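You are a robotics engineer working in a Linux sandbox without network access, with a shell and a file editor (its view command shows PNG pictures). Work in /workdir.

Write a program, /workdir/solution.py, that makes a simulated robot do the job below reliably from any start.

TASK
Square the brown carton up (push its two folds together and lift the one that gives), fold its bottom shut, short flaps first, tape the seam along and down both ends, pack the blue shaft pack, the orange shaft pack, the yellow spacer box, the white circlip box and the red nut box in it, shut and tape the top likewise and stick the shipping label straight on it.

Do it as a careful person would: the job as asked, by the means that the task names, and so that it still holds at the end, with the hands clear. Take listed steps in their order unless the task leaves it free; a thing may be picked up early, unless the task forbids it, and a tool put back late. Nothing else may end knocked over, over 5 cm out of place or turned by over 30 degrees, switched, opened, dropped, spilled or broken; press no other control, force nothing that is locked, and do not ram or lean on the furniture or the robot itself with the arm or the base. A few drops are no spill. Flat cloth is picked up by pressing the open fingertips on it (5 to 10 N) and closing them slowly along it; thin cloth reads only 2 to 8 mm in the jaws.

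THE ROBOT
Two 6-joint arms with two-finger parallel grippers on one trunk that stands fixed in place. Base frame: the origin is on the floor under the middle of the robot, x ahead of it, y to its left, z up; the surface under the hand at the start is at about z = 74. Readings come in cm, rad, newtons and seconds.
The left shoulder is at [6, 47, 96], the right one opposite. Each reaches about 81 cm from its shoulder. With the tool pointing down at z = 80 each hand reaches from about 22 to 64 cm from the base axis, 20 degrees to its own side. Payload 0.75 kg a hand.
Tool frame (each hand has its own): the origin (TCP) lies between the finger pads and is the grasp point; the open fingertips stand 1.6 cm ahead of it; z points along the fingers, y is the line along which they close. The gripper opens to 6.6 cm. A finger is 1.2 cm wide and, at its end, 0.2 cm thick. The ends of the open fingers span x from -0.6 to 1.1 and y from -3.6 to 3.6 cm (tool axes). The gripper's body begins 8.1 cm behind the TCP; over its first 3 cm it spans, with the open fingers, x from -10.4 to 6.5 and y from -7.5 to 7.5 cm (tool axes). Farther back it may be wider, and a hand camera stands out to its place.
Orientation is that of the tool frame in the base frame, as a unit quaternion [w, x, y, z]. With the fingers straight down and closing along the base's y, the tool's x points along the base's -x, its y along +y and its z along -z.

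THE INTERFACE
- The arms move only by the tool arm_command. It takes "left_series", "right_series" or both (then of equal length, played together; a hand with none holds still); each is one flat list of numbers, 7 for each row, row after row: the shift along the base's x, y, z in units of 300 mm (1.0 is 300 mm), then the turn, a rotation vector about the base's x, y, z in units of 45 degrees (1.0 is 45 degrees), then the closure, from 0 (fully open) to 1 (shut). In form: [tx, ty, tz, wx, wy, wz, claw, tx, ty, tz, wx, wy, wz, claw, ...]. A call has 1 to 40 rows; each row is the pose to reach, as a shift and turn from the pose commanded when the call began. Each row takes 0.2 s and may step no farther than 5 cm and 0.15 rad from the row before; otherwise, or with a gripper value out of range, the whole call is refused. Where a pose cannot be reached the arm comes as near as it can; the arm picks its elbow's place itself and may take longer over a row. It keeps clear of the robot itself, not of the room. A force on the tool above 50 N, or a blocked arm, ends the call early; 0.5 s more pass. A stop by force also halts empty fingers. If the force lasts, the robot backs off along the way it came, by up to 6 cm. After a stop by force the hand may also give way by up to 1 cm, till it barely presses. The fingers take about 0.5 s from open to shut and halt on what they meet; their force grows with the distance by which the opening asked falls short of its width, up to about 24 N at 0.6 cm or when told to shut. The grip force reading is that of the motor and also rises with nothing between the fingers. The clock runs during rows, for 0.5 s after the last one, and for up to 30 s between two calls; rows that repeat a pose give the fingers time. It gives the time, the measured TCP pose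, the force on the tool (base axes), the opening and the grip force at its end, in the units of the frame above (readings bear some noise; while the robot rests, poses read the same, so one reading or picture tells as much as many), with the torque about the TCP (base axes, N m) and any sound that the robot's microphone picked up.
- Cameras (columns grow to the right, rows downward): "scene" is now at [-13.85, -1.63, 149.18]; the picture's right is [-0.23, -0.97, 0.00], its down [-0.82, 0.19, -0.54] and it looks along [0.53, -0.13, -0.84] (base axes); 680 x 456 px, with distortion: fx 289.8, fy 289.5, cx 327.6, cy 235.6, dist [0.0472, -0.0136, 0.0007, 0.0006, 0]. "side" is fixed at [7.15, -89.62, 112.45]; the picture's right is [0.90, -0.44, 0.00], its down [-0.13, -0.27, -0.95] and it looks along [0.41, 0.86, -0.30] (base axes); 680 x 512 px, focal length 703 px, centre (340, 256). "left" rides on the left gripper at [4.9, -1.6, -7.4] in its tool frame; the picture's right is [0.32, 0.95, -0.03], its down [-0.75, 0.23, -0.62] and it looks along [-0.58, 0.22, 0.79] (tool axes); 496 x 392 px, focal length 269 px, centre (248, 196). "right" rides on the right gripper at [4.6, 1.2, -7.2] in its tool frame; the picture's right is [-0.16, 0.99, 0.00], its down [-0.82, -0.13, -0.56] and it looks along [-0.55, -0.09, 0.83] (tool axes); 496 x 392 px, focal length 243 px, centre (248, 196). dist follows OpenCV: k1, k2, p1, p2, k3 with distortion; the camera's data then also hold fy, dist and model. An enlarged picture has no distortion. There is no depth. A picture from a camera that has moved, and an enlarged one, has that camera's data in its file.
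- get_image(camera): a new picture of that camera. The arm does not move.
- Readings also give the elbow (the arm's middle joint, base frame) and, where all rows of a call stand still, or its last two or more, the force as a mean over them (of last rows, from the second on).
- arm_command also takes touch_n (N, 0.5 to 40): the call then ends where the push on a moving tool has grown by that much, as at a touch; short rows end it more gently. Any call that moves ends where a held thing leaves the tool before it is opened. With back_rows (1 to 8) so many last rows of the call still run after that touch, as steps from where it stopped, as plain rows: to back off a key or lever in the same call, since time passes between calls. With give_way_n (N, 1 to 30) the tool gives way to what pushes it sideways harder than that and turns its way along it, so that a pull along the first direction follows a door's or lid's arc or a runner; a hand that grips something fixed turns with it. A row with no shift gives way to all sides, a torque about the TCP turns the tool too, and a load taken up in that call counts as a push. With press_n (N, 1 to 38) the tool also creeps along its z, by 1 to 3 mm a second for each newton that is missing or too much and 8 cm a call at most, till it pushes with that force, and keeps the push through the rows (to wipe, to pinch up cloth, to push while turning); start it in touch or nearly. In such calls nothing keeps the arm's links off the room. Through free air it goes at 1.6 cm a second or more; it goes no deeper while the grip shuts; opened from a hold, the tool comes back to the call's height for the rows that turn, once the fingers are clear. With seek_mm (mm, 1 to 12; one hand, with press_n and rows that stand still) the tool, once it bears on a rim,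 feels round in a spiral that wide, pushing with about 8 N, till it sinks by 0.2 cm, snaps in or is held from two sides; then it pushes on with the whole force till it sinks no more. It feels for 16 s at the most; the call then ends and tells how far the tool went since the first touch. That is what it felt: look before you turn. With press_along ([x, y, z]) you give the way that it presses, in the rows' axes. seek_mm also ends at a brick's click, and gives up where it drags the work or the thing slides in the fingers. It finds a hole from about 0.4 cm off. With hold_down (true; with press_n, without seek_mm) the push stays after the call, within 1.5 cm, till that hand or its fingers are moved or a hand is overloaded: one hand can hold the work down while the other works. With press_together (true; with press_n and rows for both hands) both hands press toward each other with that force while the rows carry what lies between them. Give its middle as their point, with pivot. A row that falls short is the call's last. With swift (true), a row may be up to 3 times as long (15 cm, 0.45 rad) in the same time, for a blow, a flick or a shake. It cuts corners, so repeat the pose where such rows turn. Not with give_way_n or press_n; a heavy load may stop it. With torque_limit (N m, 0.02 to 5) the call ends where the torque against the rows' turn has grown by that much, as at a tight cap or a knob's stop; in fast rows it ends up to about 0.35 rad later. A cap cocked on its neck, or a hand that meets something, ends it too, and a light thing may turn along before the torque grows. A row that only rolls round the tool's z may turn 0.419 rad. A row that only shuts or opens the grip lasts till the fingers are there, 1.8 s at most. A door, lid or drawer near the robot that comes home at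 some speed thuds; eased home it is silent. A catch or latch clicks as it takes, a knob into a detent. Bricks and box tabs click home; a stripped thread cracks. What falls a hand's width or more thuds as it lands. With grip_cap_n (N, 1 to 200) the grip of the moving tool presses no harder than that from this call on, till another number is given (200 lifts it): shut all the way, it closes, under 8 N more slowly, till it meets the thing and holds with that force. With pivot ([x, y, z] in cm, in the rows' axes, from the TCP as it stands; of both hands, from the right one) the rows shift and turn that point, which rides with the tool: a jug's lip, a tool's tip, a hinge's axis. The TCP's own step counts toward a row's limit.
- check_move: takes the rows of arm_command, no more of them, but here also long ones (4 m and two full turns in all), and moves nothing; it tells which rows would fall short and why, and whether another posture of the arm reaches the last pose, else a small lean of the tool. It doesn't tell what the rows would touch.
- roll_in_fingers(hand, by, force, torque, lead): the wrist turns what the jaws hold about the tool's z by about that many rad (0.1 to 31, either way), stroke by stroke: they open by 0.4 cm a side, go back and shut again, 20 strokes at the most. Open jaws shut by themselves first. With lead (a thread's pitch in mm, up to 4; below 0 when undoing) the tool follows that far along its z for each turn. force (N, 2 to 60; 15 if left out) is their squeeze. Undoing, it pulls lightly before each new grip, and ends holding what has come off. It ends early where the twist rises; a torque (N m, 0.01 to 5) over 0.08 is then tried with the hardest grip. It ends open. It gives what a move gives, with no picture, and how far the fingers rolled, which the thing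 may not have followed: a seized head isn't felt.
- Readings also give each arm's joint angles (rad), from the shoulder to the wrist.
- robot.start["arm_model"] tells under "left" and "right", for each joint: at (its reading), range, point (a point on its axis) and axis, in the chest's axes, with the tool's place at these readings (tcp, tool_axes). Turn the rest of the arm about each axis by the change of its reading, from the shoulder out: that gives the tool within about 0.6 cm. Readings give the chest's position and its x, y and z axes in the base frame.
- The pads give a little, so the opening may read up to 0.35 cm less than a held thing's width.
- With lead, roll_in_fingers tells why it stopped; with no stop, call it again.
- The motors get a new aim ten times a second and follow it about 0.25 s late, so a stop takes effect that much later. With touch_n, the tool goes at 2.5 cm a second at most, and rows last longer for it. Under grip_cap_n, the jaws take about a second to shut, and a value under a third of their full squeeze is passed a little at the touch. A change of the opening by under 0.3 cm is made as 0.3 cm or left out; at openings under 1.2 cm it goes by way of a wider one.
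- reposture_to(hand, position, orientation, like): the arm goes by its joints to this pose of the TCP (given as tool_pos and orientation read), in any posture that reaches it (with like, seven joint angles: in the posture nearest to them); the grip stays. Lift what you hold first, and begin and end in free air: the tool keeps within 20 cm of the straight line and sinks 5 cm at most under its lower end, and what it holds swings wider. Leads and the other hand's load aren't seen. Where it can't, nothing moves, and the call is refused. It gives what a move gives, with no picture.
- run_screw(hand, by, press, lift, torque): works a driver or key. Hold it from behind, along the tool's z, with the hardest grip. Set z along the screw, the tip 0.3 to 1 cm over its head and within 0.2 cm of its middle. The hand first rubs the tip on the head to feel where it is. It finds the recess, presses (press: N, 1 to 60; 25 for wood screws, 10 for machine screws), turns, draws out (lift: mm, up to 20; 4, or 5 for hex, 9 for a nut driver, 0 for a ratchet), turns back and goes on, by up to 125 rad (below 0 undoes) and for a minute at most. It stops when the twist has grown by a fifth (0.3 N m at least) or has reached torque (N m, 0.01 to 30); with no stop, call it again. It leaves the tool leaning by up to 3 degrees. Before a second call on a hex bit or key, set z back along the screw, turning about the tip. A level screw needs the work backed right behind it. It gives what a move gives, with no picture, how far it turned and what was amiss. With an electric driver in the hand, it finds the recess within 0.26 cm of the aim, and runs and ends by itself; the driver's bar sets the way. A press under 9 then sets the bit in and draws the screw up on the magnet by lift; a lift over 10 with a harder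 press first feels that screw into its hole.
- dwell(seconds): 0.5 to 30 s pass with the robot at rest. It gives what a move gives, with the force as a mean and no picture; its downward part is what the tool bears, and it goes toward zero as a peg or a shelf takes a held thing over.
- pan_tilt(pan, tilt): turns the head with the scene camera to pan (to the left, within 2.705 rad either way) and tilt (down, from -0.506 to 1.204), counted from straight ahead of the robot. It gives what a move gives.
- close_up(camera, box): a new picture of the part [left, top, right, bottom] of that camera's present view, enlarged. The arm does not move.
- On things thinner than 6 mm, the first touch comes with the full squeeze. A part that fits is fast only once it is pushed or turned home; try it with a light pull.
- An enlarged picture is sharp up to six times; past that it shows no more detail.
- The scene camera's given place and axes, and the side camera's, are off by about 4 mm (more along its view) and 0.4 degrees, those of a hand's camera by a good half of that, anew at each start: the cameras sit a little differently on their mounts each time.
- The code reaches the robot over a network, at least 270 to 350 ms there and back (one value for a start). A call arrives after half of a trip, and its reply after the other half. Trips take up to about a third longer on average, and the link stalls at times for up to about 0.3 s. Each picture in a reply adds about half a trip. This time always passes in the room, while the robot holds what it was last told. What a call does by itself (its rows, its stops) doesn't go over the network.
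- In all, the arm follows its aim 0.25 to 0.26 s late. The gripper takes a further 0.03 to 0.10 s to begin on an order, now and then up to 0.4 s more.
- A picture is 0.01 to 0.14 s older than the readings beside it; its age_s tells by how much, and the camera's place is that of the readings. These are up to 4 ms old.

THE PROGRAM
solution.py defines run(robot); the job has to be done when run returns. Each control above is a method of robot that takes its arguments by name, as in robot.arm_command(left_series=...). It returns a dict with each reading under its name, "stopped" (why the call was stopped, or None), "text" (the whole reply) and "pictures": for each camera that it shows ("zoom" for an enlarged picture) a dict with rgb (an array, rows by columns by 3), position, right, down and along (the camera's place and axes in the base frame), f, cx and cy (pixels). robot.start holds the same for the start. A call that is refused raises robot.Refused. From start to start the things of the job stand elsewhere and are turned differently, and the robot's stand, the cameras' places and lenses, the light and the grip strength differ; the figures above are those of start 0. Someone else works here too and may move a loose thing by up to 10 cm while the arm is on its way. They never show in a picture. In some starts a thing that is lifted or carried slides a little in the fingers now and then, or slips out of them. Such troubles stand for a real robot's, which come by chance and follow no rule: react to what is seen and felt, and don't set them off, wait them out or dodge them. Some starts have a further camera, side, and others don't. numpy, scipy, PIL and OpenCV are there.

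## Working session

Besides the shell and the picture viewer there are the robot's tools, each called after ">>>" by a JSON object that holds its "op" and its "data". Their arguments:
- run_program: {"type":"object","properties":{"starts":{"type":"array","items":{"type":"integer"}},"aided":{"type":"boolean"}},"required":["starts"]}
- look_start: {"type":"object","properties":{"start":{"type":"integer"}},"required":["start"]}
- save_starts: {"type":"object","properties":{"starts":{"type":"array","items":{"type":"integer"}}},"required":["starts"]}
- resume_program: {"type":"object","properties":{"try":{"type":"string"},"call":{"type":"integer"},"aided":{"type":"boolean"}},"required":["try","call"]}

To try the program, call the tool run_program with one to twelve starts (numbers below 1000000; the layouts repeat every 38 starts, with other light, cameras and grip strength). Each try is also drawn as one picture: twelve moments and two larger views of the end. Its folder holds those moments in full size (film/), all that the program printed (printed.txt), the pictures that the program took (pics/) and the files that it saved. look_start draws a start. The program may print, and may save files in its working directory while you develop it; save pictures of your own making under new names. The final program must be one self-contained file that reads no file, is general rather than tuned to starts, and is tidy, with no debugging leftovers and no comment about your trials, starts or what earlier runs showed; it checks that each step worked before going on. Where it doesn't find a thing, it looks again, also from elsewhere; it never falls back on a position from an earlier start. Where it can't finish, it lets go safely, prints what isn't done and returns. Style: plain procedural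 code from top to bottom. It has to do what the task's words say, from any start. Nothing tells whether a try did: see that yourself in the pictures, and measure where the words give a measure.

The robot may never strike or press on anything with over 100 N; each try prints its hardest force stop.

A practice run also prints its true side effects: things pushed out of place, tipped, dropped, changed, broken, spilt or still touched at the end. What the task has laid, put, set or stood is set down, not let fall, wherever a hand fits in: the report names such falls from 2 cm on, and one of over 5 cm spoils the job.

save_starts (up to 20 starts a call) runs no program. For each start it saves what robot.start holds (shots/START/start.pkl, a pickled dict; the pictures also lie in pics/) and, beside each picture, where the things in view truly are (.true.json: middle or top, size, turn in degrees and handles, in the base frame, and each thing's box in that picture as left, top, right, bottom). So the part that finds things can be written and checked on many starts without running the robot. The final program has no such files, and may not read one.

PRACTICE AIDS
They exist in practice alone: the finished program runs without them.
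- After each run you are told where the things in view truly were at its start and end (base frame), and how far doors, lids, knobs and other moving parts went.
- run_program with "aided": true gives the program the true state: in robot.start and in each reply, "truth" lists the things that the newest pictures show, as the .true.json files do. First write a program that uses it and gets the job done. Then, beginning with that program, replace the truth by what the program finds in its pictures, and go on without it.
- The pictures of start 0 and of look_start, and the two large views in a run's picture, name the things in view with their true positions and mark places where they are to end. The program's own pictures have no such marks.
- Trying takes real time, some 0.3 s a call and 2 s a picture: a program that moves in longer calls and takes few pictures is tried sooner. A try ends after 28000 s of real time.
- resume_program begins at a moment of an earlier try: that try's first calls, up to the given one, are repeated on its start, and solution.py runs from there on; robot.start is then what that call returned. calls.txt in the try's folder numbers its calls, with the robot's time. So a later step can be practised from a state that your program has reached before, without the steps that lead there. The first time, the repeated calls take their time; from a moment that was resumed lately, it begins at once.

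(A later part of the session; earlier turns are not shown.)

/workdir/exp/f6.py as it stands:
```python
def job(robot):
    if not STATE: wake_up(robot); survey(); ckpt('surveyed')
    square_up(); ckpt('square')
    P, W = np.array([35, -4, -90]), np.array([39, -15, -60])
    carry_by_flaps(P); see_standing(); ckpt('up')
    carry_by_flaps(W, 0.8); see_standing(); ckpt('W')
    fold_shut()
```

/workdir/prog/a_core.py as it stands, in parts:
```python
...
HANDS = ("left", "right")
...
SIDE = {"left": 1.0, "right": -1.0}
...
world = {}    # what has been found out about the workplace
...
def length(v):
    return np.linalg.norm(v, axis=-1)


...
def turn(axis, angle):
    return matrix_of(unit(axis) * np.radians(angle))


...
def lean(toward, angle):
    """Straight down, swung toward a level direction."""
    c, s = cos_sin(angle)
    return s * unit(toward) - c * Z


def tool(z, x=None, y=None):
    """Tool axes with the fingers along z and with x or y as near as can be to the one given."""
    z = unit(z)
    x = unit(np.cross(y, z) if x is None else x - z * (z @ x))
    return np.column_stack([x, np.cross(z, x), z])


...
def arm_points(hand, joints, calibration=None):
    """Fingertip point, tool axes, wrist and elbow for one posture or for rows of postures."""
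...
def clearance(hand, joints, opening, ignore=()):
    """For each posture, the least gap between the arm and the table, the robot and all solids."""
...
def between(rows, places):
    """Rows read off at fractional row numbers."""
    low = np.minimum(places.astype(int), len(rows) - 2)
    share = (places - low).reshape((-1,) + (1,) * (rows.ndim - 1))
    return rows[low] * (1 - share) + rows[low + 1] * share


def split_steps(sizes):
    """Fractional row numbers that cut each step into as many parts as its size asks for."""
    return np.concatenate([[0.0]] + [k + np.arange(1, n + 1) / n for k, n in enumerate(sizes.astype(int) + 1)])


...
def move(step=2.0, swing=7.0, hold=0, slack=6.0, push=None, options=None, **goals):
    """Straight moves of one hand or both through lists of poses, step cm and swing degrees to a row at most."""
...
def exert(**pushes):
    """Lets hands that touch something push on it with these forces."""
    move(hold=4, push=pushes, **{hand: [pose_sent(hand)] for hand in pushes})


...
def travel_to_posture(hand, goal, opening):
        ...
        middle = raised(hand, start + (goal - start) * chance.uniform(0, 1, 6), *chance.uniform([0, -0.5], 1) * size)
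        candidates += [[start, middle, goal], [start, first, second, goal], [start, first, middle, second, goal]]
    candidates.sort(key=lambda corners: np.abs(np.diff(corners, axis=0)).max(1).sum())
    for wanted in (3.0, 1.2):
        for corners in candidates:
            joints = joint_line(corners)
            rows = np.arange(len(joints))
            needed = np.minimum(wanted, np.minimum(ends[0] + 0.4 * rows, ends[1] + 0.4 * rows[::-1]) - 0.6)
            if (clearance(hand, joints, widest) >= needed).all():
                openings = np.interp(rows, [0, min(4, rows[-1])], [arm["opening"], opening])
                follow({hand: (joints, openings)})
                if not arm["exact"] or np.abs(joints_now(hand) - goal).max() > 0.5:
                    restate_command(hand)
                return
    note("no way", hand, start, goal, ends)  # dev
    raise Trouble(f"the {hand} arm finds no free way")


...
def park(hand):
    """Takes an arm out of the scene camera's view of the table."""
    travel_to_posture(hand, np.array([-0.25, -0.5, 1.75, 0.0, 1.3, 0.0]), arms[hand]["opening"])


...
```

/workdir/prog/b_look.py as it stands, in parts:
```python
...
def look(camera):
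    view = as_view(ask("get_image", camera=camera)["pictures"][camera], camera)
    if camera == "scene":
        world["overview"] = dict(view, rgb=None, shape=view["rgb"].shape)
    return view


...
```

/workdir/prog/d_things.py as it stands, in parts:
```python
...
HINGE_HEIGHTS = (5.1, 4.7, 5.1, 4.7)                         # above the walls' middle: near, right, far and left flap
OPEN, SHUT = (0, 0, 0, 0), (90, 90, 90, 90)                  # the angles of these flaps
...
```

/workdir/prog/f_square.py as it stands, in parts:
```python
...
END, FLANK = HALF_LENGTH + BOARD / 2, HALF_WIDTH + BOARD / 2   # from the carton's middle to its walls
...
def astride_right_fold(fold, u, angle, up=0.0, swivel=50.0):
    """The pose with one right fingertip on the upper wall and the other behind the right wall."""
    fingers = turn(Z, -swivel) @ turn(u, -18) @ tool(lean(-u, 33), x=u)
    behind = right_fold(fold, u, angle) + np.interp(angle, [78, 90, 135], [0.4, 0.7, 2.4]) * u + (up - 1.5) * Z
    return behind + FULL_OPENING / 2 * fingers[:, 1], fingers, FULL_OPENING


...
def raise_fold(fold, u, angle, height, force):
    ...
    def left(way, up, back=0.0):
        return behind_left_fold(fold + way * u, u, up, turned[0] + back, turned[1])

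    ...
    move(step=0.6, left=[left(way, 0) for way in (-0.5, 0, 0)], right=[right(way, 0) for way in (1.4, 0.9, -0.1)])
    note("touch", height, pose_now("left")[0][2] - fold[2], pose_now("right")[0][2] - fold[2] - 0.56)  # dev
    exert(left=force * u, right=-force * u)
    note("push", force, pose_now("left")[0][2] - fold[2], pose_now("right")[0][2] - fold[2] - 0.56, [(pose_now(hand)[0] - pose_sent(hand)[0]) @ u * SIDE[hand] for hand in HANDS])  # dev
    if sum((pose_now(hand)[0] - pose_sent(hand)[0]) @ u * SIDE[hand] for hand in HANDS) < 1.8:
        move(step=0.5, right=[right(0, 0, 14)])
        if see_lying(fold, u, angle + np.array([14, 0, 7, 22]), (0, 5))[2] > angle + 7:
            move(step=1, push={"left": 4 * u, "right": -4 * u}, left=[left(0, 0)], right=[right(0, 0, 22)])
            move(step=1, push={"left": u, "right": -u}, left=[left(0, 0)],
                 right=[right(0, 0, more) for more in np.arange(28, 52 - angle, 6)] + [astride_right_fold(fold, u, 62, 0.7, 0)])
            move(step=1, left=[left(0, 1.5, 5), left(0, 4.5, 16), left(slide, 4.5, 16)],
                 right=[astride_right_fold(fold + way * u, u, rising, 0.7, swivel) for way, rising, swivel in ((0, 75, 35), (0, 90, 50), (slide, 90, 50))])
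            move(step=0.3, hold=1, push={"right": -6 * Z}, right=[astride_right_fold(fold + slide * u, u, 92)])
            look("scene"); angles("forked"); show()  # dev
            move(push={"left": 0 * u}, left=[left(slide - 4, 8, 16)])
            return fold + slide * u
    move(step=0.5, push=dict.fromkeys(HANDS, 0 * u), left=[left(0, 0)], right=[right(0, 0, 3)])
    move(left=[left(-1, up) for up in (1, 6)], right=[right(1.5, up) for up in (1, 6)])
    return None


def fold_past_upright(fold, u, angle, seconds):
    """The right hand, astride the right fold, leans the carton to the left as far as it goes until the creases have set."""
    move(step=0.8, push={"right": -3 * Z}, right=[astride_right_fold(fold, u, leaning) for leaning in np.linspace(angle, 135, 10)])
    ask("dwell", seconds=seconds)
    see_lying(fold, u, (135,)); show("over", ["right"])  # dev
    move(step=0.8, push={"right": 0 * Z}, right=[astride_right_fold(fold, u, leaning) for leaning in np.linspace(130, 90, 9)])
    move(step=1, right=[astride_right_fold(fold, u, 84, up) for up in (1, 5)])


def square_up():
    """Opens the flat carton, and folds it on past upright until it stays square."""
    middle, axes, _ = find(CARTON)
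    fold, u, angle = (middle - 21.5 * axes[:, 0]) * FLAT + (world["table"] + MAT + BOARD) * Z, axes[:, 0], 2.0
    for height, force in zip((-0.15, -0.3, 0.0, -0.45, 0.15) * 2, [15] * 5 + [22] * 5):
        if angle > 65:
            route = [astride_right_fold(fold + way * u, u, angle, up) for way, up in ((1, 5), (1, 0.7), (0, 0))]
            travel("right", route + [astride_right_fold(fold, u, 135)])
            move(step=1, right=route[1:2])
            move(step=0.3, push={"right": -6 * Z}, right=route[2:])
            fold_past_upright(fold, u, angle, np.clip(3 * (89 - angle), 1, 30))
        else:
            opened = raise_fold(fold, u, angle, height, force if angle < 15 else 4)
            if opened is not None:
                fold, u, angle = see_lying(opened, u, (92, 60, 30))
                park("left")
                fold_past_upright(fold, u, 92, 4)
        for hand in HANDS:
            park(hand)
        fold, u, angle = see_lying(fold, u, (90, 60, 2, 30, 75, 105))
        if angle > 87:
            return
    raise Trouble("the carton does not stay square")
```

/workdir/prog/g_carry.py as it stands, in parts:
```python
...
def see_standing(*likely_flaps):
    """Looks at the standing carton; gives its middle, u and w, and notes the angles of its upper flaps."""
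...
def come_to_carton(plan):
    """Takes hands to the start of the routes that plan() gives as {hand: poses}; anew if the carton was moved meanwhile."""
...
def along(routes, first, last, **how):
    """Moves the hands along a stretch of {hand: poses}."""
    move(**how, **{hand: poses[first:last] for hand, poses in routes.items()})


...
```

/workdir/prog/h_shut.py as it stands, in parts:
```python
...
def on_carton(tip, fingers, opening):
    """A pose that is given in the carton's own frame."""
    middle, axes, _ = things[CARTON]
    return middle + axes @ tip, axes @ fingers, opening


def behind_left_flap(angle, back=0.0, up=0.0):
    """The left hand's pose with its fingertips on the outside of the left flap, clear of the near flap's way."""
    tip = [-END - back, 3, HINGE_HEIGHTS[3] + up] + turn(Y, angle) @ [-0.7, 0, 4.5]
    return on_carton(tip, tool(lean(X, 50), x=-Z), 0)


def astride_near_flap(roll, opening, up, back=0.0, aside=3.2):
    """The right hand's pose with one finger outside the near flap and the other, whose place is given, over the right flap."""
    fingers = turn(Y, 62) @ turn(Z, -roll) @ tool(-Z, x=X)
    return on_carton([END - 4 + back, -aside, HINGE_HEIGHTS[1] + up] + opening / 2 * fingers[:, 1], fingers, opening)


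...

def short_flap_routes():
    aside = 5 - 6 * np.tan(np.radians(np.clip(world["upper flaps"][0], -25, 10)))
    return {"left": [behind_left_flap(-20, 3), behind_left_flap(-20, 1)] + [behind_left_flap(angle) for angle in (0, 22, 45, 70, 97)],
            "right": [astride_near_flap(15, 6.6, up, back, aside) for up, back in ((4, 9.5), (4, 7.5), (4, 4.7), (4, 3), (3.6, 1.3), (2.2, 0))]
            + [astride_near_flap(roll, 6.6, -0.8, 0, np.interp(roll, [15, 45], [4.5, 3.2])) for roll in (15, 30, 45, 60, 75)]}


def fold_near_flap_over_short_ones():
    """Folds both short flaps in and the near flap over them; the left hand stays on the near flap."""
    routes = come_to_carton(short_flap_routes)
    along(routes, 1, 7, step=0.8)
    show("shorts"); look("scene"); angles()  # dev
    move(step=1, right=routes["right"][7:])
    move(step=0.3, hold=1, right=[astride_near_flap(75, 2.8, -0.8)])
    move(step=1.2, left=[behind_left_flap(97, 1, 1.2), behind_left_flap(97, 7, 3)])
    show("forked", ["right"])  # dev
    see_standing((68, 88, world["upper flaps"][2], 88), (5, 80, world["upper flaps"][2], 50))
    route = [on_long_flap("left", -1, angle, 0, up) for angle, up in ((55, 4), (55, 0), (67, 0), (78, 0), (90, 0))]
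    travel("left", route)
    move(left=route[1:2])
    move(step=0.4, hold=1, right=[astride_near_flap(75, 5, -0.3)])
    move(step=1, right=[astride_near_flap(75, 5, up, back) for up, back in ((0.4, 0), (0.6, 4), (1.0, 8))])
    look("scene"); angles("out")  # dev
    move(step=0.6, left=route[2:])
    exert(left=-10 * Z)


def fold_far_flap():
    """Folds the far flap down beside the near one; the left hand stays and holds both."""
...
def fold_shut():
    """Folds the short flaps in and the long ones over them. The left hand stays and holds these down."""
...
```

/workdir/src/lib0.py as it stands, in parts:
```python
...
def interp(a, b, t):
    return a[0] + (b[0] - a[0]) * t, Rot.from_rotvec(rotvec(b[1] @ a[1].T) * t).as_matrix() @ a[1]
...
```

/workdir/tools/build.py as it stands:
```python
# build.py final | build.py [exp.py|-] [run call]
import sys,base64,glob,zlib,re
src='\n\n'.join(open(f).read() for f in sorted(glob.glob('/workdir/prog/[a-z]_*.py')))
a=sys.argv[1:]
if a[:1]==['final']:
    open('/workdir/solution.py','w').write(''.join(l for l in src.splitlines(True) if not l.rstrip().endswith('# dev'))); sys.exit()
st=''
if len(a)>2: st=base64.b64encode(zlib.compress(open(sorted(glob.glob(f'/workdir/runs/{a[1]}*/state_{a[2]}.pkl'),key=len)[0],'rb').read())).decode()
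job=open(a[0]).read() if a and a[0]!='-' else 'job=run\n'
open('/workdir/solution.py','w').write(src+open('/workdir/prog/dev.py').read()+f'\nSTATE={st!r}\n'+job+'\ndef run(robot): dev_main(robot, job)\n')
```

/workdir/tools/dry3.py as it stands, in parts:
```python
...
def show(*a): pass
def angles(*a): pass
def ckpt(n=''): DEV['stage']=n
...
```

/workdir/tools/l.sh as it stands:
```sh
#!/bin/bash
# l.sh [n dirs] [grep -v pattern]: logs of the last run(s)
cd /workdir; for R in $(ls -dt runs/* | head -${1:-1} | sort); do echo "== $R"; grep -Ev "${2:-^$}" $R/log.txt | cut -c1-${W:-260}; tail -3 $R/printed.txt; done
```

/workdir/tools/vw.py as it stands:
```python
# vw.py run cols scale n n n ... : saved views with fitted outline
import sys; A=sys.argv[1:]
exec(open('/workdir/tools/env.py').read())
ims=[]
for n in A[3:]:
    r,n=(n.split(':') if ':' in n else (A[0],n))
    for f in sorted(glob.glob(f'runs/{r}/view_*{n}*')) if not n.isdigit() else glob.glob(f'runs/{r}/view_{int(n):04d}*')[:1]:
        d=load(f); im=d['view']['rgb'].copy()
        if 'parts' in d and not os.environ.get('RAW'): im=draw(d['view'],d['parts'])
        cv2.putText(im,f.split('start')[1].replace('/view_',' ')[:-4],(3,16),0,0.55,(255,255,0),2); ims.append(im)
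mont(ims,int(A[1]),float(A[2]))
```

```bash
cd /workdir && python3 - <<'EOF'
s=open('prog/a_core.py').read()
s=s.replace('''            if (clearance(hand, joints, widest) >= needed).all():
                openings = np.interp(rows, [0, min(4, rows[-1])], [arm["opening"], opening])
''','''            gaps = clearance(hand, joints, widest)
            if (gaps >= needed).all():
                strides = length(np.diff(arm_points(hand, joints)[0], axis=0))
                joints = between(joints, split_steps(strides / np.maximum(np.minimum(gaps[:-1], gaps[1:]) / 2, 1.5)))
                openings = np.interp(np.arange(len(joints)), [0, min(4, len(joints) - 1)], [arm["opening"], opening])
''')
open('prog/a_core.py','w').write(s)

s=open('prog/f_square.py').read()
i=s.index('            move(step=1, push={"left": u, "right": -u}'); j=s.index('    move(step=0.5, push=dict.fromkeys')
s=s[:i]+'''            move(step=1, push={"left": u, "right": -u}, left=[left(0, 0)], right=[right(0, 0, more) for more in np.arange(28, 50 - angle, 6)]
                 + [astride_right_fold(fold, u, rising, 0.7, swivel) for rising, swivel in ((58, 0), (67, 25), (75, 50))])
            move(step=0.3, push={"right": -6 * Z - 2 * u}, right=[astride_right_fold(fold, u, 76)])
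            look("scene"); angles("forked"); show()  # dev
            move(step=1, push={"left": 0 * u}, left=[left(-1, 0), left(-1, 1.5, 5), left(0, 4.5, 16)])
            move(step=1, push={"right": -6 * Z}, left=[left(way, 4.5, 16) for way in (0, slide)] + [left(slide - 4, 8, 16)],
                 right=[astride_right_fold(fold + way * u, u, 90) for way in (0, slide)])
            return fold + slide * u
'''+s[j:]
s=s.replace("fold_past_upright(fold, u, 92, 4)","fold_past_upright(fold, u, angle, 4)").replace("(92, 60, 30)","(90, 60, 30)").replace('push={"right": -3 * Z}','push={"right": -4 * Z}')
open('prog/f_square.py','w').write(s)

s=open('prog/h_shut.py').read()
i=s.index('def behind_left_flap'); j=s.index('def astride_near_flap')
s=s[:i]+'''def behind_short_flap(hand, angle, back=0.0, up=0.0, opening=5.6):
    """A pose with the fingertips on the outside of a short flap. The far finger keeps its place whatever the opening."""
    inward = SIDE[hand] * X
    tip = -(END + back) * inward + [0, 2.8 - opening / 2, HINGE_HEIGHTS[1] + up] + turn(Y, SIDE[hand] * angle) @ (5 * Z - 0.7 * inward)
    return on_carton(tip, tool(lean(inward, 50), x=-Z), opening)


'''+s[j:]
i=s.index('def short_flap_routes'); j=s.index('    show("forked"')
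s=s[:i]+'''def fold_short_flaps():
    """Creases both short flaps at once, so that the pushes balance. The left hand stays on its flap."""
    routes = come_to_carton(lambda: {hand: [behind_short_flap(hand, -20, back) for back in (3, 1)]
                                     + [behind_short_flap(hand, angle) for angle in (0, 22, 45, 70, 90, 108)] for hand in HANDS})
    along(routes, 1, None, step=0.8)
    show("shorts"); look("scene"); angles()  # dev
    move(step=1.2, left=[behind_short_flap("left", 97, opening=0)],
         right=[behind_short_flap("right", angle, back) for angle, back in ((80, 0), (45, 0), (45, 7))])


def fold_near_flap():
    """The right hand holds its short flap down and draws the near flap over it; the left hand takes the near flap over."""
    aside = 5 - 6 * np.tan(np.radians(np.clip(world["upper flaps"][0], -25, 10)))
    move(step=1.2, right=[astride_near_flap(15, 6.6, up, back, aside) for up, back in ((4.5, 7.5), (4.5, 2), (3.2, 0))]
         + [astride_near_flap(roll, 6.6, -0.8, 0, np.interp(roll, [15, 45], [4.5, 3.2])) for roll in (15, 30, 45, 60, 75)])
    move(step=0.3, hold=1, right=[astride_near_flap(75, 2.8, -0.8)])
    move(step=1.2, left=[behind_short_flap("left", 97, back, up, 0) for back, up in ((1, 1.2), (7, 3))])
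'''+s[j:]
s=s.replace('''    fold_near_flap_over_short_ones()
''','''    fold_short_flaps()
    see_standing((world["upper flaps"][0], 55, world["upper flaps"][2], 90))
    fold_near_flap()
''')
open('prog/h_shut.py','w').write(s)
EOF
cat > exp/f8.py <<'EOF'
def job(robot):
    fold_shut()
EOF
python3 tools/dry3.py exp/f6.py 2 20; python3 tools/build.py exp/f8.py 069_start2 187
```

```text
2 ok 180 66 2.4
20 ok 176 66 1.3
```

>>> {"op": "resume_program", "data": {"try": "069_start2", "call": 187, "aided": true}}

```text
start 2: the program ran to its end; ended at 465 s after 21 calls; force stops 0; side effects: ct carton front bottom is still touched; picture: runs/070_start2/film.png
truly, at the start (base frame, cm): brown carton middle [39.2, -3.6, 73.5], turned -78.0 degrees; blue shaft pack middle [64.4, 8.8, 74.5], turned -94.0 degrees; brown carton inside top [34.9, -4.5, 81.7], turned -78.0 degrees; orange shaft pack middle [62.0, -21.5, 74.5], turned -94.0 degrees; yellow spacer box middle [35.0, 24.2, 75.1], turned -111.0 degrees; white circlip box middle [44.2, 35.8, 75.1], turned 123.0 degrees; red nut box middle [46.3, 18.8, 75.2], turned 29.0 degrees; shipping label middle [60.5, 33.8, 80.7], turned -114.0 degrees; brown carton front bottom flap middle [30.3, -5.5, 73.5], turned to 0.0 degrees (shut 90.0, open 0.0); brown carton left bottom flap middle [29.5, 0.0, 74.2], turned to 0.0 degrees (shut 90.0, open 0.0); brown carton left wall middle [38.1, 1.8, 74.2], turned to 2.0 degrees (shut 90.0, open 0.0); brown carton back bottom flap middle [33.6, -21.1, 74.5], turned to 0.0 degrees (shut 90.0, open 0.0); brown carton left top flap middle [46.6, 3.6, 74.2], turned to 0.0 degrees (shut 90.0, open 0.0); brown carton back wall middle [42.6, -19.2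, 74.5], turned to 178.0 degrees (shut 90.0, open 0.0); brown carton front top flap middle [48.1, -1.7, 73.5], turned to 0.0 degrees (shut 90.0, open 0.0); label feeder middle [62.9, 32.7, 76.9], turned -114.0 degrees
truly, at the end (base frame, cm): brown carton middle [41.0, -24.1, 88.7], turned -61.0 degrees; blue shaft pack middle [64.4, 8.8, 74.5], turned -94.0 degrees; brown carton inside top [48.7, -20.0, 92.1], turned -61.0 degrees; orange shaft pack middle [62.0, -21.5, 74.5], turned -94.0 degrees; yellow spacer box middle [35.0, 24.2, 75.1], turned -111.0 degrees; white circlip box middle [44.2, 35.8, 75.1], turned 123.0 degrees; red nut box middle [46.3, 18.8, 75.2], turned 29.0 degrees; shipping label middle [60.5, 33.8, 80.7], turned -114.0 degrees; brown carton left wall middle [41.3, -7.9, 88.2], turned to 92.1 degrees (shut 90.0, open 0.0); brown carton right bottom flap middle [53.1, -28.1, 92.2], turned to 87.8 degrees (shut 90.0, open 0.0); brown carton left bottom flap middle [44.0, -11.0, 93.9], turned to 71.8 degrees (shut 90.0, open 0.0); brown carton front bottom flap middle [43.1, -23.3, 97.5], turned to 14.8 degrees (shut 90.0, open 0.0); brown carton right wall middle [54.7, -31.7, 87.2], turned to 92.1 degrees (shut 90.0, open 0.0); brown carton left top flap middle [40.1, -8.2, 79.5], turned to -0.0 degrees (shut 90.0, open 0.0); brown carton back bottom flap middle [56.0, -15.3, 95.7], turned to 0.2 degrees (shut 90.0, open 0.0); brown carton right top flap middle [53.5, -32.0, 78.5], turned to 0.0 degrees (shut 90.0, open 0.0)
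truly, parts that move: brown carton front bottom flap turns from 90 (shut) to 0 (open) degrees: 0 at the start, 0 to 33.8 on the way, 14.8 at the end; brown carton left bottom flap turns from 90 (shut) to 0 (open) degrees: 0 at the start, -10 to 101.1 on the way, 71.8 at the end; brown carton left wall turns from 90 (shut) to 0 (open) degrees: 2 at the start, 2 to 135 on the way, 92.1 at the end; brown carton back bottom flap turns from 90 (shut) to 0 (open) degrees: 0 at the start, 0 to 0.2 on the way, 0.2 at the end; brown carton left top flap turns from 90 (shut) to 0 (open) degrees: 0 at the start, 0 to 0 on the way, -0 at the end; brown carton back wall turns from 90 (shut) to 0 (open) degrees: 178 at the start, 45 to 178 on the way, 87.9 at the end; brown carton front top flap turns from 90 (shut) to 0 (open) degrees: 0 at the start, -0.8 to 1.1 on the way, -0.2 at the end; brown carton back top flap turns from 90 (shut) to 0 (open) degrees: 0 at the start, 0 to 1.1 on the way, 0.7 at the end
```

```bash
cd /workdir && W=190 tools/l.sh 1 'zzz'; python3 tools/vw.py 070_start2 3 0.7 carton
```

```text
== runs/070_start2
188 carton fit [ 38.81 -14.42 -59.65  89.46  -0.21  -1.48   0.3   -0.57] 0.86 0.70
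188  carton (31.50 -18.20 86.50) -59.00 90  {}
191 carton fit [ 38.81 -14.43 -59.57  89.42  -0.24  -1.53   0.5   -0.28] 0.87 0.85
191  carton (31.50 -18.20 86.50) -59.00 90  {}
192 shorts l p [34.53 -7.06 91.06] dp [ 0.13 -0.17  0.79] dR [-0.9 -0.7 -0.1] F [ 0.1 -3.8  5.9] w 5.62
192 shorts r p [ 43.16 -21.65  90.69] dp [-0.06  0.31  0.42] dR [ 0.5 -0.1 -0.2] F [1.2 0.5 6.6] w 5.6
193  carton (31.80 -18.50 86.50) -59.00 90  {leftB:101.1 rightB:104.5}
195 carton fit [ 39.26 -15.21 -59.71  88.83  -0.06  40.86   0.72  90.  ] 0.89 0.71
195  carton (31.90 -18.80 86.50) -59.00 90  {backwall:91.7 leftB:85.2 leftwall:88.3 rightB:54.6 rightwall:88.3}
198 forked r p [ 41.08 -24.43  92.8 ] dp [0.32 0.4  1.25] dR [ 2.2 -2.1  0.4] F [-5.7  0.  13.1] w 2.89
199 carton fit [ 43.77 -13.97 -65.29  92.34  33.17  92.03  -0.92  88.  ] 0.95 0.79
199  carton (36.50 -17.30 86.50) -65.00 90  {frontB:29.8 leftB:80.8 leftwall:92.3 rightB:92.1}
201 ! (stopped in row 2 (right hand): the held thing left the tool; the commanded pose is now the measured one)
205 out carton (41.00 -24.10 88.70) -61.00 97  {backwall:87.9 frontB:14.8 leftB:72.0 leftwall:92.1 rightB:87.7}
208 carton fit [ 47.67 -20.79 -62.48  96.08  90.    90.81 -22.89  90.  ] 0.75 0.60
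208  carton (41.00 -24.10 88.70) -61.00 97  {backwall:87.9 frontB:14.8 leftB:71.9 leftwall:92.1 rightB:87.8}
208 UNREACHABLE right now [-0.04  0.62  1.37  1.    1.74 -0.92] worst 0 12 [ 60.41 -23.74 100.78] [ 0.14  1.06  0.2   0.91  2.03 -1.63] [ 0.14  1.06  0.2  -2.23 -2.01  1.51] first [ 0.14  1.
208 CRASH Trouble the right arm does not reach (job:1403 fold_shut:1334 fold_far_flap:1317 travel:504)
208 CKPT end t 464.00 cpu 2.78
```

View /workdir/v/a.png

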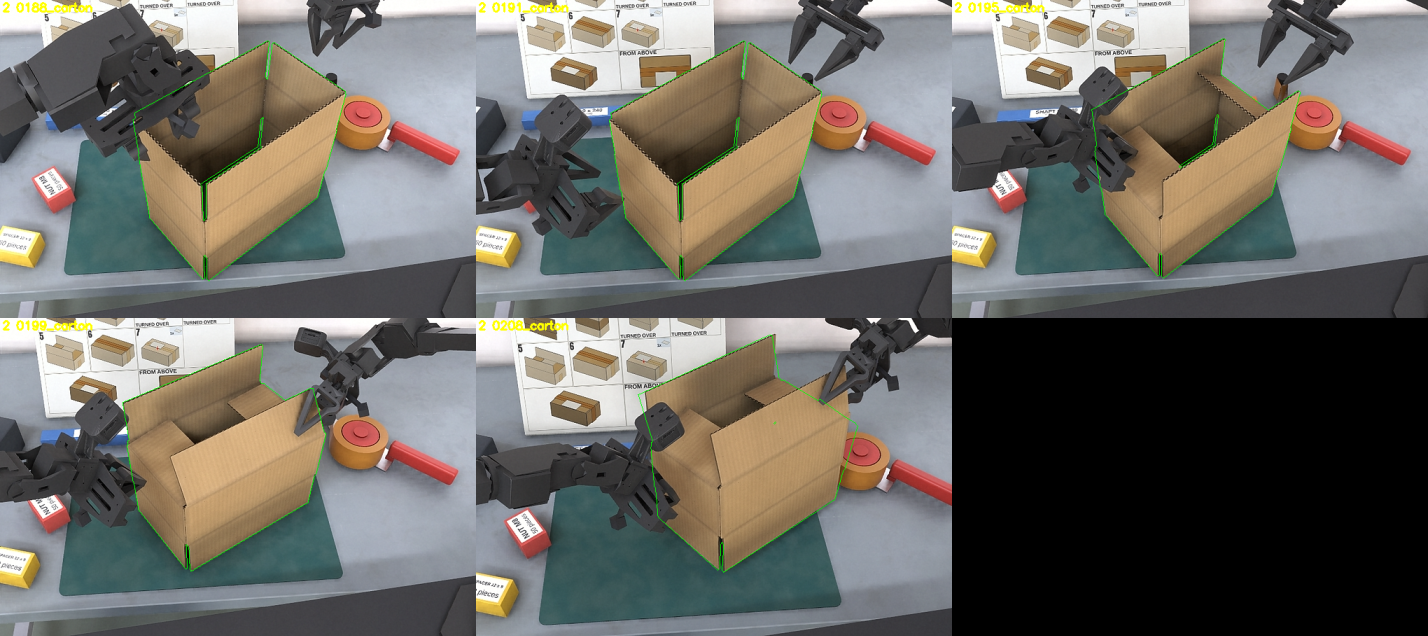

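```bash
cd /workdir && python3 - <<'EOF'
s=open('prog/h_shut.py').read()
s=s.replace('''move(step=1.2, left=[behind_short_flap("left", 97, opening=0)],''','''move(step=1.2, left=[behind_short_flap("left", 114, opening=0)],''')
s=s.replace('''    fold_near_flap()
''','''    show("hold", ["left"]); ckpt()  # dev
    fold_near_flap()
''')
open('prog/h_shut.py','w').write(s)
EOF
python3 tools/build.py exp/f8.py 069_start2 187
```

```text
(no output)
```

>>> {"op": "resume_program", "data": {"try": "069_start2", "call": 187, "aided": true}}

```text
start 2: the program ran to its end; ended at 460 s after 20 calls; force stops 0; side effects: ct carton right bottom is still touched; ct carton front bottom is still touched; picture: runs/071_start2/film.png
truly, at the start (base frame, cm): brown carton middle [39.2, -3.6, 73.5], turned -78.0 degrees; blue shaft pack middle [64.4, 8.8, 74.5], turned -94.0 degrees; brown carton inside top [34.9, -4.5, 81.7], turned -78.0 degrees; orange shaft pack middle [62.0, -21.5, 74.5], turned -94.0 degrees; yellow spacer box middle [35.0, 24.2, 75.1], turned -111.0 degrees; white circlip box middle [44.2, 35.8, 75.1], turned 123.0 degrees; red nut box middle [46.3, 18.8, 75.2], turned 29.0 degrees; shipping label middle [60.5, 33.8, 80.7], turned -114.0 degrees; brown carton front bottom flap middle [30.3, -5.5, 73.5], turned to 0.0 degrees (shut 90.0, open 0.0); brown carton left bottom flap middle [29.5, 0.0, 74.2], turned to 0.0 degrees (shut 90.0, open 0.0); brown carton left wall middle [38.1, 1.8, 74.2], turned to 2.0 degrees (shut 90.0, open 0.0); brown carton back bottom flap middle [33.6, -21.1, 74.5], turned to 0.0 degrees (shut 90.0, open 0.0); brown carton left top flap middle [46.6, 3.6, 74.2], turned to 0.0 degrees (shut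 90.0, open 0.0); brown carton back wall middle [42.6, -19.2, 74.5], turned to 178.0 degrees (shut 90.0, open 0.0); brown carton front top flap middle [48.1, -1.7, 73.5], turned to 0.0 degrees (shut 90.0, open 0.0); label feeder middle [62.9, 32.7, 76.9], turned -114.0 degrees
truly, at the end (base frame, cm): brown carton middle [40.1, -21.6, 87.1], turned -61.0 degrees; blue shaft pack middle [64.4, 8.8, 74.5], turned -94.0 degrees; brown carton inside top [47.4, -17.6, 91.3], turned -61.0 degrees; orange shaft pack middle [62.0, -21.5, 74.5], turned -94.0 degrees; yellow spacer box middle [35.0, 24.2, 75.1], turned -111.0 degrees; white circlip box middle [44.2, 35.8, 75.1], turned 123.0 degrees; red nut box middle [46.3, 18.8, 75.2], turned 29.0 degrees; shipping label middle [60.5, 33.8, 80.7], turned -114.0 degrees; brown carton left wall middle [40.5, -5.4, 86.9], turned to 92.3 degrees (shut 90.0, open 0.0); brown carton right bottom flap middle [51.8, -25.8, 91.5], turned to 89.3 degrees (shut 90.0, open 0.0); brown carton left bottom flap middle [42.7, -8.7, 92.6], turned to 75.4 degrees (shut 90.0, open 0.0); brown carton front bottom flap middle [41.6, -20.9, 95.9], turned to 18.9 degrees (shut 90.0, open 0.0); brown carton right wall middle [53.8, -29.3, 86.7], turned to 92.3 degrees (shut 90.0, open 0.0); brown carton left top flap middle [40.2, -5.5, 78.2], turned to -0.0 degrees (shut 90.0, open 0.0); brown carton back bottom flap middle [54.4, -13.0, 95.7], turned to 0.1 degrees (shut 90.0, open 0.0); brown carton right top flap middle [53.5, -29.4, 78.0], turned to 0.0 degrees (shut 90.0, open 0.0)
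truly, parts that move: brown carton front bottom flap turns from 90 (shut) to 0 (open) degrees: 0 at the start, 0 to 29.8 on the way, 18.9 at the end; brown carton left bottom flap turns from 90 (shut) to 0 (open) degrees: 0 at the start, -0.4 to 110.8 on the way, 75.4 at the end; brown carton left wall turns from 90 (shut) to 0 (open) degrees: 2 at the start, 2 to 92.3 on the way, 92.3 at the end; brown carton back bottom flap turns from 90 (shut) to 0 (open) degrees: 0 at the start, 0 to 0.2 on the way, 0.1 at the end; brown carton left top flap turns from 90 (shut) to 0 (open) degrees: 0 at the start, 0 to 0 on the way, -0 at the end; brown carton back wall turns from 90 (shut) to 0 (open) degrees: 178 at the start, 89 to 178 on the way, 89 at the end; brown carton front top flap turns from 90 (shut) to 0 (open) degrees: 0 at the start, -0.9 to 0 on the way, -0.8 at the end; brown carton right bottom flap turns from 90 (shut) to 0 (open) degrees: -1.3 at the start, -1.3 to 105 on the way, 89.3 at the end
```

```bash
cd /workdir && W=190 tools/l.sh 1 'zzz' | tail -n +6; python3 tools/vw.py 071_start2 4 0.55 carton
```

```text
192 shorts l p [34.58 -7.05 91.09] dp [ 0.18 -0.16  0.81] dR [-0.8 -0.7 -0.3] F [ 0.4 -3.5  5.9] w 5.62
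192 shorts r p [ 43.18 -21.63  90.61] dp [-0.04  0.32  0.33] dR [0.6 0.1 0.1] F [1.4 0.1 6.2] w 5.6
193  carton (31.70 -18.40 86.50) -59.00 90  {leftB:101.1 rightB:105.0}
195 carton fit [ 37.87 -13.16 -60.24  88.02  -0.2   40.27   0.69  90.  ] 0.89 0.71
195  carton (30.40 -16.60 86.50) -60.00 90  {backwall:92.5 leftB:105.8 leftwall:87.5 rightB:54.9 rightwall:87.5}
195 hold l p [36.93 -5.48 90.23] dp [ 0.19 -0.1   0.47] dR [-0.7 -0.3  0.2] F [-0.4 -1.2  4.7] w 0.0
195 CKPT  t 430.00 cpu 1.59
198 forked r p [ 39.51 -22.33  92.77] dp [0.24 0.46 1.23] dR [ 2.1 -2.7  0.9] F [-7.5  0.4 14.2] w 2.87
199 carton fit [ 42.3  -11.66 -65.33  90.83  69.85  92.42  -1.03  88.  ] 0.93 0.81
199  carton (34.90 -14.80 86.50) -65.00 90  {frontB:28.6 leftB:82.6 rightB:93.3}
204 out carton (40.10 -21.60 87.10) -61.00 92  {frontB:19.0 leftB:75.4 leftwall:92.3 rightwall:92.3}
207 carton fit [ 47.1  -17.88 -61.43  93.16  90.    88.32  -5.01  90.  ] 0.94 0.74
207  carton (40.10 -21.60 87.10) -61.00 92  {frontB:18.9 leftB:75.4 leftwall:92.3 rightwall:92.3}
207 UNREACHABLE right now [ 0.01  0.58  1.46  1.02  1.68 -0.92] worst 0 12 [ 58.68 -21.25 101.89] [ 0.18  1.04  0.2   0.92  2.02 -1.59] [ 0.18  1.04  0.2  -2.23 -2.    1.55] first [ 0.18  1.
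207 CRASH Trouble the right arm does not reach (job:1404 fold_shut:1335 fold_far_flap:1317 travel:504)
207 CKPT end t 459.30 cpu 2.83
```

View /workdir/v/a.png

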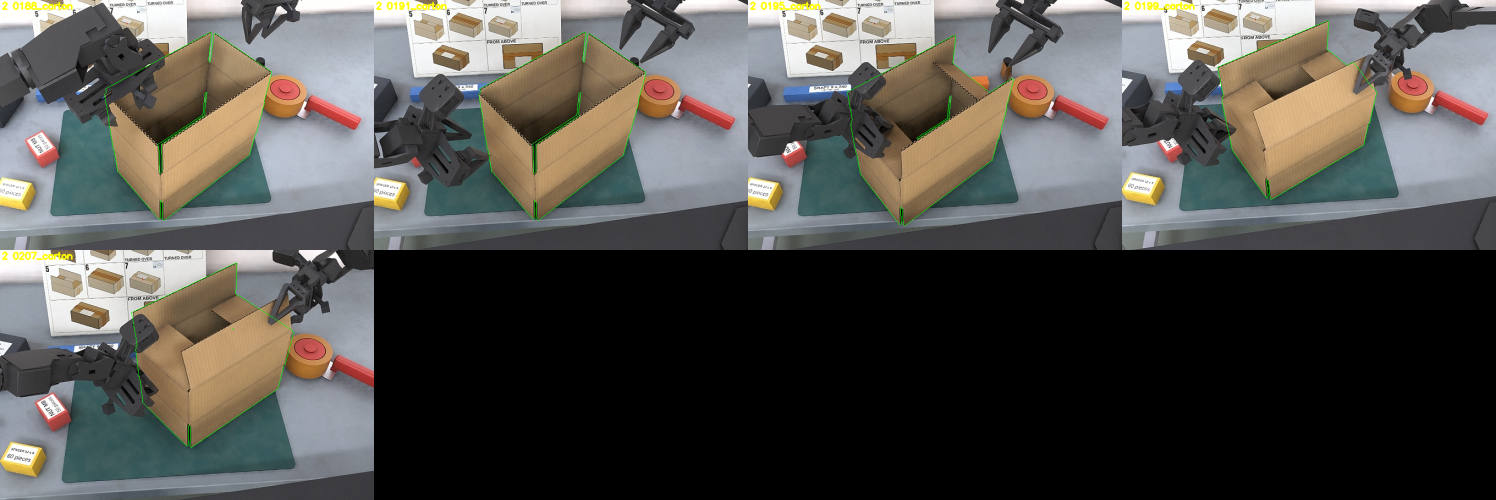

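```bash
cd /workdir && python3 - <<'EOF'
s=open('prog/h_shut.py').read()
i=s.index('    move(step=1.2, right=[astride_near_flap(15, 6.6, up, back, aside)'); j=s.index('    move(step=1.2, left=[behind_short_flap("left", 97, back')
s=s[:i]+'''    move(step=1.2, right=[astride_near_flap(20, 6.6, up, back, aside) for up, back in ((4.5, 7.5), (4.5, 2), (3.2, 0))]
         + [astride_near_flap(20, 6.6, -0.8)])
    exert(right=-12 * Z)
    show("pinned", ["right"]); look("scene"); angles()  # dev
    move(step=1, right=[astride_near_flap(roll, 6.6, up) for roll, up in ((35, -0.3), (48, 0), (62, 0.2), (75, 0.3))])
    show("rolled", ["right"]); look("scene"); angles()  # dev
    move(step=0.3, hold=3, right=[astride_near_flap(75, 2.8, 0.3)])
'''+s[j:]
s=s.replace('''move(step=0.4, hold=1, right=[astride_near_flap(75, 5, -0.3)])''','''move(step=0.4, hold=1, push={"right": 0 * Z}, right=[astride_near_flap(75, 5, 0.3)])''')
s=s.replace("((0.4, 0), (0.6, 4), (1.0, 8))","((0.6, 0), (0.7, 4), (1.0, 8))")
open('prog/h_shut.py','w').write(s)
EOF
cat > exp/f9.py <<'EOF'
def job(robot):
    fold_near_flap()
    see_standing((90, 90, world["upper flaps"][2], 90), (35, 85, world["upper flaps"][2], 85)); ckpt()
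    fold_far_flap()
    park("right")
    see_standing(SHUT, (45, 90, 90, 90), (90, 90, 45, 90))
EOF
python3 tools/build.py exp/f9.py 071_start2 195
```

```text
(no output)
```

>>> {"op": "resume_program", "data": {"try": "071_start2", "call": 195, "aided": true}}

```text
start 2: the program ran to its end; ended at 464 s after 16 calls; force stops 0; side effects: ct carton right bottom is still touched; ct carton front bottom is still touched; picture: runs/072_start2/film.png
truly, at the start (base frame, cm): brown carton middle [39.2, -3.6, 73.5], turned -78.0 degrees; blue shaft pack middle [64.4, 8.8, 74.5], turned -94.0 degrees; brown carton inside top [34.9, -4.5, 81.7], turned -78.0 degrees; orange shaft pack middle [62.0, -21.5, 74.5], turned -94.0 degrees; yellow spacer box middle [35.0, 24.2, 75.1], turned -111.0 degrees; white circlip box middle [44.2, 35.8, 75.1], turned 123.0 degrees; red nut box middle [46.3, 18.8, 75.2], turned 29.0 degrees; shipping label middle [60.5, 33.8, 80.7], turned -114.0 degrees; brown carton front bottom flap middle [30.3, -5.5, 73.5], turned to 0.0 degrees (shut 90.0, open 0.0); brown carton left bottom flap middle [29.5, 0.0, 74.2], turned to 0.0 degrees (shut 90.0, open 0.0); brown carton left wall middle [38.1, 1.8, 74.2], turned to 2.0 degrees (shut 90.0, open 0.0); brown carton back bottom flap middle [33.6, -21.1, 74.5], turned to 0.0 degrees (shut 90.0, open 0.0); brown carton left top flap middle [46.6, 3.6, 74.2], turned to 0.0 degrees (shut 90.0, open 0.0); brown carton back wall middle [42.6, -19.2, 74.5], turned to 178.0 degrees (shut 90.0, open 0.0); brown carton front top flap middle [48.1, -1.7, 73.5], turned to 0.0 degrees (shut 90.0, open 0.0); label feeder middle [62.9, 32.7, 76.9], turned -114.0 degrees
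truly, at the end (base frame, cm): brown carton middle [40.0, -21.7, 86.9], turned -61.0 degrees; blue shaft pack middle [64.4, 8.8, 74.5], turned -94.0 degrees; brown carton inside top [47.2, -17.7, 91.2], turned -61.0 degrees; orange shaft pack middle [62.0, -21.5, 74.5], turned -94.0 degrees; yellow spacer box middle [35.0, 24.2, 75.1], turned -111.0 degrees; white circlip box middle [44.2, 35.8, 75.1], turned 123.0 degrees; red nut box middle [46.3, 18.8, 75.2], turned 29.0 degrees; shipping label middle [60.5, 33.8, 80.7], turned -114.0 degrees; brown carton left wall middle [40.3, -5.5, 86.7], turned to 92.3 degrees (shut 90.0, open 0.0); brown carton right bottom flap middle [51.6, -25.9, 91.5], turned to 88.8 degrees (shut 90.0, open 0.0); brown carton left bottom flap middle [42.5, -8.8, 92.4], turned to 75.7 degrees (shut 90.0, open 0.0); brown carton front bottom flap middle [41.4, -21.0, 95.8], turned to 19.3 degrees (shut 90.0, open 0.0); brown carton right wall middle [53.7, -29.4, 86.7], turned to 92.3 degrees (shut 90.0, open 0.0); brown carton left top flap middle [40.1, -5.6, 78.0], turned to -0.0 degrees (shut 90.0, open 0.0); brown carton back bottom flap middle [54.2, -13.1, 95.6], turned to -0.3 degrees (shut 90.0, open 0.0); brown carton right top flap middle [53.5, -29.5, 78.0], turned to 0.0 degrees (shut 90.0, open 0.0)
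truly, parts that move: brown carton front bottom flap turns from 90 (shut) to 0 (open) degrees: 0 at the start, 0 to 31.5 on the way, 19.3 at the end; brown carton left bottom flap turns from 90 (shut) to 0 (open) degrees: 0 at the start, -0.4 to 110 on the way, 75.7 at the end; brown carton left wall turns from 90 (shut) to 0 (open) degrees: 2 at the start, 2 to 92.3 on the way, 92.3 at the end; brown carton back bottom flap turns from 90 (shut) to 0 (open) degrees: 0 at the start, -0.6 to 1 on the way, -0.3 at the end; brown carton left top flap turns from 90 (shut) to 0 (open) degrees: 0 at the start, 0 to 0 on the way, -0 at the end; brown carton back wall turns from 90 (shut) to 0 (open) degrees: 178 at the start, 89.8 to 178 on the way, 89.8 at the end; brown carton front top flap turns from 90 (shut) to 0 (open) degrees: 0 at the start, -0.4 to 0 on the way, -0.2 at the end; brown carton right bottom flap turns from 90 (shut) to 0 (open) degrees: -1.3 at the start, -1.3 to 105 on the way, 88.8 at the end
```

```bash
cd /workdir && W=190 tools/l.sh 1 'zzz'; python3 tools/vw.py 072_start2 4 0.55 carton
```

```text
== runs/072_start2
197 pinned r p [ 37.45 -24.    92.14] dp [0.5  0.24 0.8 ] dR [ 1.7 -2.3  0.4] F [-5.6 -3.7 19.4] w 6.38
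198  carton (31.20 -16.50 86.50) -58.00 90  {backwall:92.5 leftB:106.1 leftwall:87.5 rightB:100.9 rightwall:87.5}
199 rolled r p [ 38.38 -22.31  94.2 ] dp [-0.04 -0.02 -0.06] dR [ 1.3 -2.2  1.9] F [-4.9 -5.1 10.1] w 6.38
200  carton (32.00 -15.80 86.50) -59.00 90  {backwall:92.4 frontB:21.6 leftB:107.7 leftwall:87.6 rightB:94.3 rightwall:87.6}
202 forked r p [ 39.33 -22.66  92.68] dp [0.06 0.14 0.04] dR [ 0.9 -1.7  1. ] F [-7.1  0.4 12.6] w 2.91
203 carton fit [ 41.88 -11.81 -64.58  91.35  31.93  91.91  -0.88  88.  ] 0.93 0.79
203  carton (34.50 -15.10 86.50) -64.00 90  {frontB:29.7 leftB:82.3 rightB:93.6}
208 out carton (40.00 -21.70 86.90) -61.00 92  {frontB:19.4 leftB:75.7 leftwall:92.3 rightwall:92.3}
211 carton fit [ 47.   -17.97 -61.17  93.16  90.    87.11  -4.44  90.  ] 0.87 0.68
211  carton (40.00 -21.70 86.90) -61.00 92  {frontB:19.3 leftB:75.7 leftwall:92.3 rightwall:92.3}
211 CKPT  t 463.40 cpu 1.66
211 UNREACHABLE right now [ 0.01  0.58  1.46  1.02  1.69 -0.93] worst 0 12 [ 58.55 -21.31 101.92] [ 0.18  1.04  0.2   0.92  2.02 -1.6 ] [ 0.18  1.04  0.2  -2.23 -2.01  1.54] first [ 0.18  1.
211 CRASH Trouble the right arm does not reach (job:1410 fold_far_flap:1321 travel:504)
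211 CKPT end t 463.40 cpu 1.66
```

View /workdir/v/a.png

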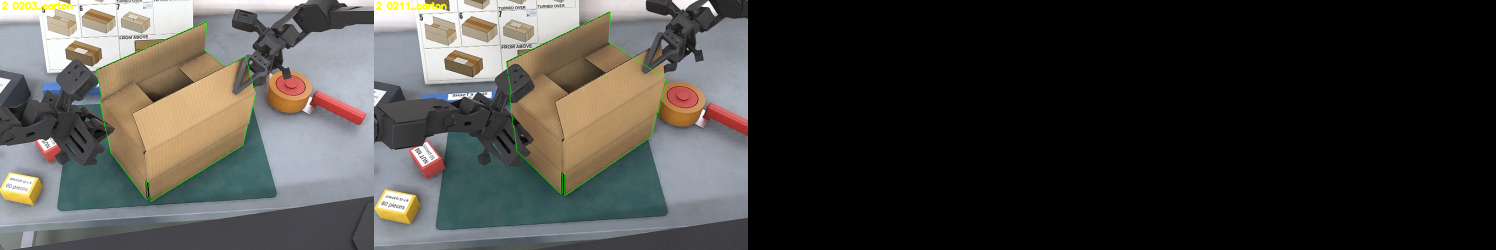

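```bash
cd /workdir && python3 - <<'EOF'
s=open('prog/h_shut.py').read()
s=s.replace('exert(right=-12 * Z)','exert(right=-20 * Z)')
s=s.replace('(62, 0.2), (75, 0.3))])','(62, 0.2), (80, 0.3))])')
s=s.replace('''    move(step=0.3, hold=3, right=[astride_near_flap(75, 2.8, 0.3)])
''','''    move(step=0.3, hold=3, right=[astride_near_flap(90, 4.6, 0.3)]); show("half", ["right"]); look("scene"); angles(); look("right")  # dev
    move(step=0.3, hold=3, right=[astride_near_flap(90, 4.6, 0.3), astride_near_flap(95, 2.8, 0.3)])
    show("closed", ["right"]); look("scene"); angles(); look("right")  # dev
''').replace("astride_near_flap(75, 5,","astride_near_flap(95, 5,")
open('prog/h_shut.py','w').write(s)
EOF
python3 tools/build.py exp/f9.py 071_start2 195
```

```text
(no output)
```

>>> {"op": "resume_program", "data": {"try": "071_start2", "call": 195, "aided": true}}

```text
start 2: the program ran to its end; ended at 470 s after 22 calls; force stops 0; side effects: ct carton right bottom is still touched; ct carton front bottom is still touched; picture: runs/073_start2/film.png
truly, at the start (base frame, cm): brown carton middle [39.2, -3.6, 73.5], turned -78.0 degrees; blue shaft pack middle [64.4, 8.8, 74.5], turned -94.0 degrees; brown carton inside top [34.9, -4.5, 81.7], turned -78.0 degrees; orange shaft pack middle [62.0, -21.5, 74.5], turned -94.0 degrees; yellow spacer box middle [35.0, 24.2, 75.1], turned -111.0 degrees; white circlip box middle [44.2, 35.8, 75.1], turned 123.0 degrees; red nut box middle [46.3, 18.8, 75.2], turned 29.0 degrees; shipping label middle [60.5, 33.8, 80.7], turned -114.0 degrees; brown carton front bottom flap middle [30.3, -5.5, 73.5], turned to 0.0 degrees (shut 90.0, open 0.0); brown carton left bottom flap middle [29.5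, 0.0, 74.2], turned to 0.0 degrees (shut 90.0, open 0.0); brown carton left wall middle [38.1, 1.8, 74.2], turned to 2.0 degrees (shut 90.0, open 0.0); brown carton back bottom flap middle [33.6, -21.1, 74.5], turned to 0.0 degrees (shut 90.0, open 0.0); brown carton left top flap middle [46.6, 3.6, 74.2], turned to 0.0 degrees (shut 90.0, open 0.0); brown carton back wall middle [42.6, -19.2, 74.5], turned to 178.0 degrees (shut 90.0, open 0.0); brown carton front top flap middle [48.1, -1.7, 73.5], turned to 0.0 degrees (shut 90.0, open 0.0); label feeder middle [62.9, 32.7, 76.9], turned -114.0 degrees
truly, at the end (base frame, cm): brown carton middle [41.8, -20.6, 87.6], turned -77.0 degrees; blue shaft pack middle [64.4, 8.8, 74.5], turned -94.0 degrees; brown carton inside top [50.0, -18.7, 91.5], turned -77.0 degrees; orange shaft pack middle [62.0, -21.5, 74.5], turned -94.0 degrees; yellow spacer box middle [35.0, 24.2, 75.1], turned -111.0 degrees; white circlip box middle [44.2, 35.8, 75.1], turned 123.0 degrees; red nut box middle [46.3, 18.8, 75.2], turned 29.0 degrees; shipping label middle [60.5, 33.8, 80.7], turned -114.0 degrees; brown carton right bottom flap middle [52.0, -27.8, 91.5], turned to 91.8 degrees (shut 90.0, open 0.0); brown carton front bottom flap middle [44.5, -20.1, 95.9], turned to 32.9 degrees (shut 90.0, open 0.0); brown carton right wall middle [52.8, -31.7, 86.9], turned to 92.3 degrees (shut 90.0, open 0.0); brown carton left wall middle [46.5, -5.1, 87.2], turned to 92.3 degrees (shut 90.0, open 0.0); brown carton left bottom flap middle [47.9, -9.0, 92.4], turned to 81.8 degrees (shut 90.0, open 0.0); brown carton left top flap middle [45.9, -5.2, 78.4], turned to -0.0 degrees (shut 90.0, open 0.0); brown carton back bottom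 flap middle [58.1, -16.1, 95.6], turned to 0.1 degrees (shut 90.0, open 0.0); brown carton right top flap middle [52.2, -31.8, 78.2], turned to 0.0 degrees (shut 90.0, open 0.0)
truly, parts that move: brown carton front bottom flap turns from 90 (shut) to 0 (open) degrees: 0 at the start, 0 to 41.4 on the way, 32.9 at the end; brown carton left bottom flap turns from 90 (shut) to 0 (open) degrees: 0 at the start, 0 to 114.3 on the way, 81.8 at the end; brown carton left wall turns from 90 (shut) to 0 (open) degrees: 2 at the start, 2 to 92.3 on the way, 92.3 at the end; brown carton back bottom flap turns from 90 (shut) to 0 (open) degrees: 0 at the start, 0 to 0.8 on the way, 0.1 at the end; brown carton left top flap turns from 90 (shut) to 0 (open) degrees: 0 at the start, 0 to 0 on the way, -0 at the end; brown carton back wall turns from 90 (shut) to 0 (open) degrees: 178 at the start, 87.7 to 178 on the way, 87.7 at the end; brown carton front top flap turns from 90 (shut) to 0 (open) degrees: 0 at the start, 0 to 0 on the way, 0 at the end; brown carton right bottom flap turns from 90 (shut) to 0 (open) degrees: 54.9 at the start, 54.9 to 101.3 on the way, 91.8 at the end
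```

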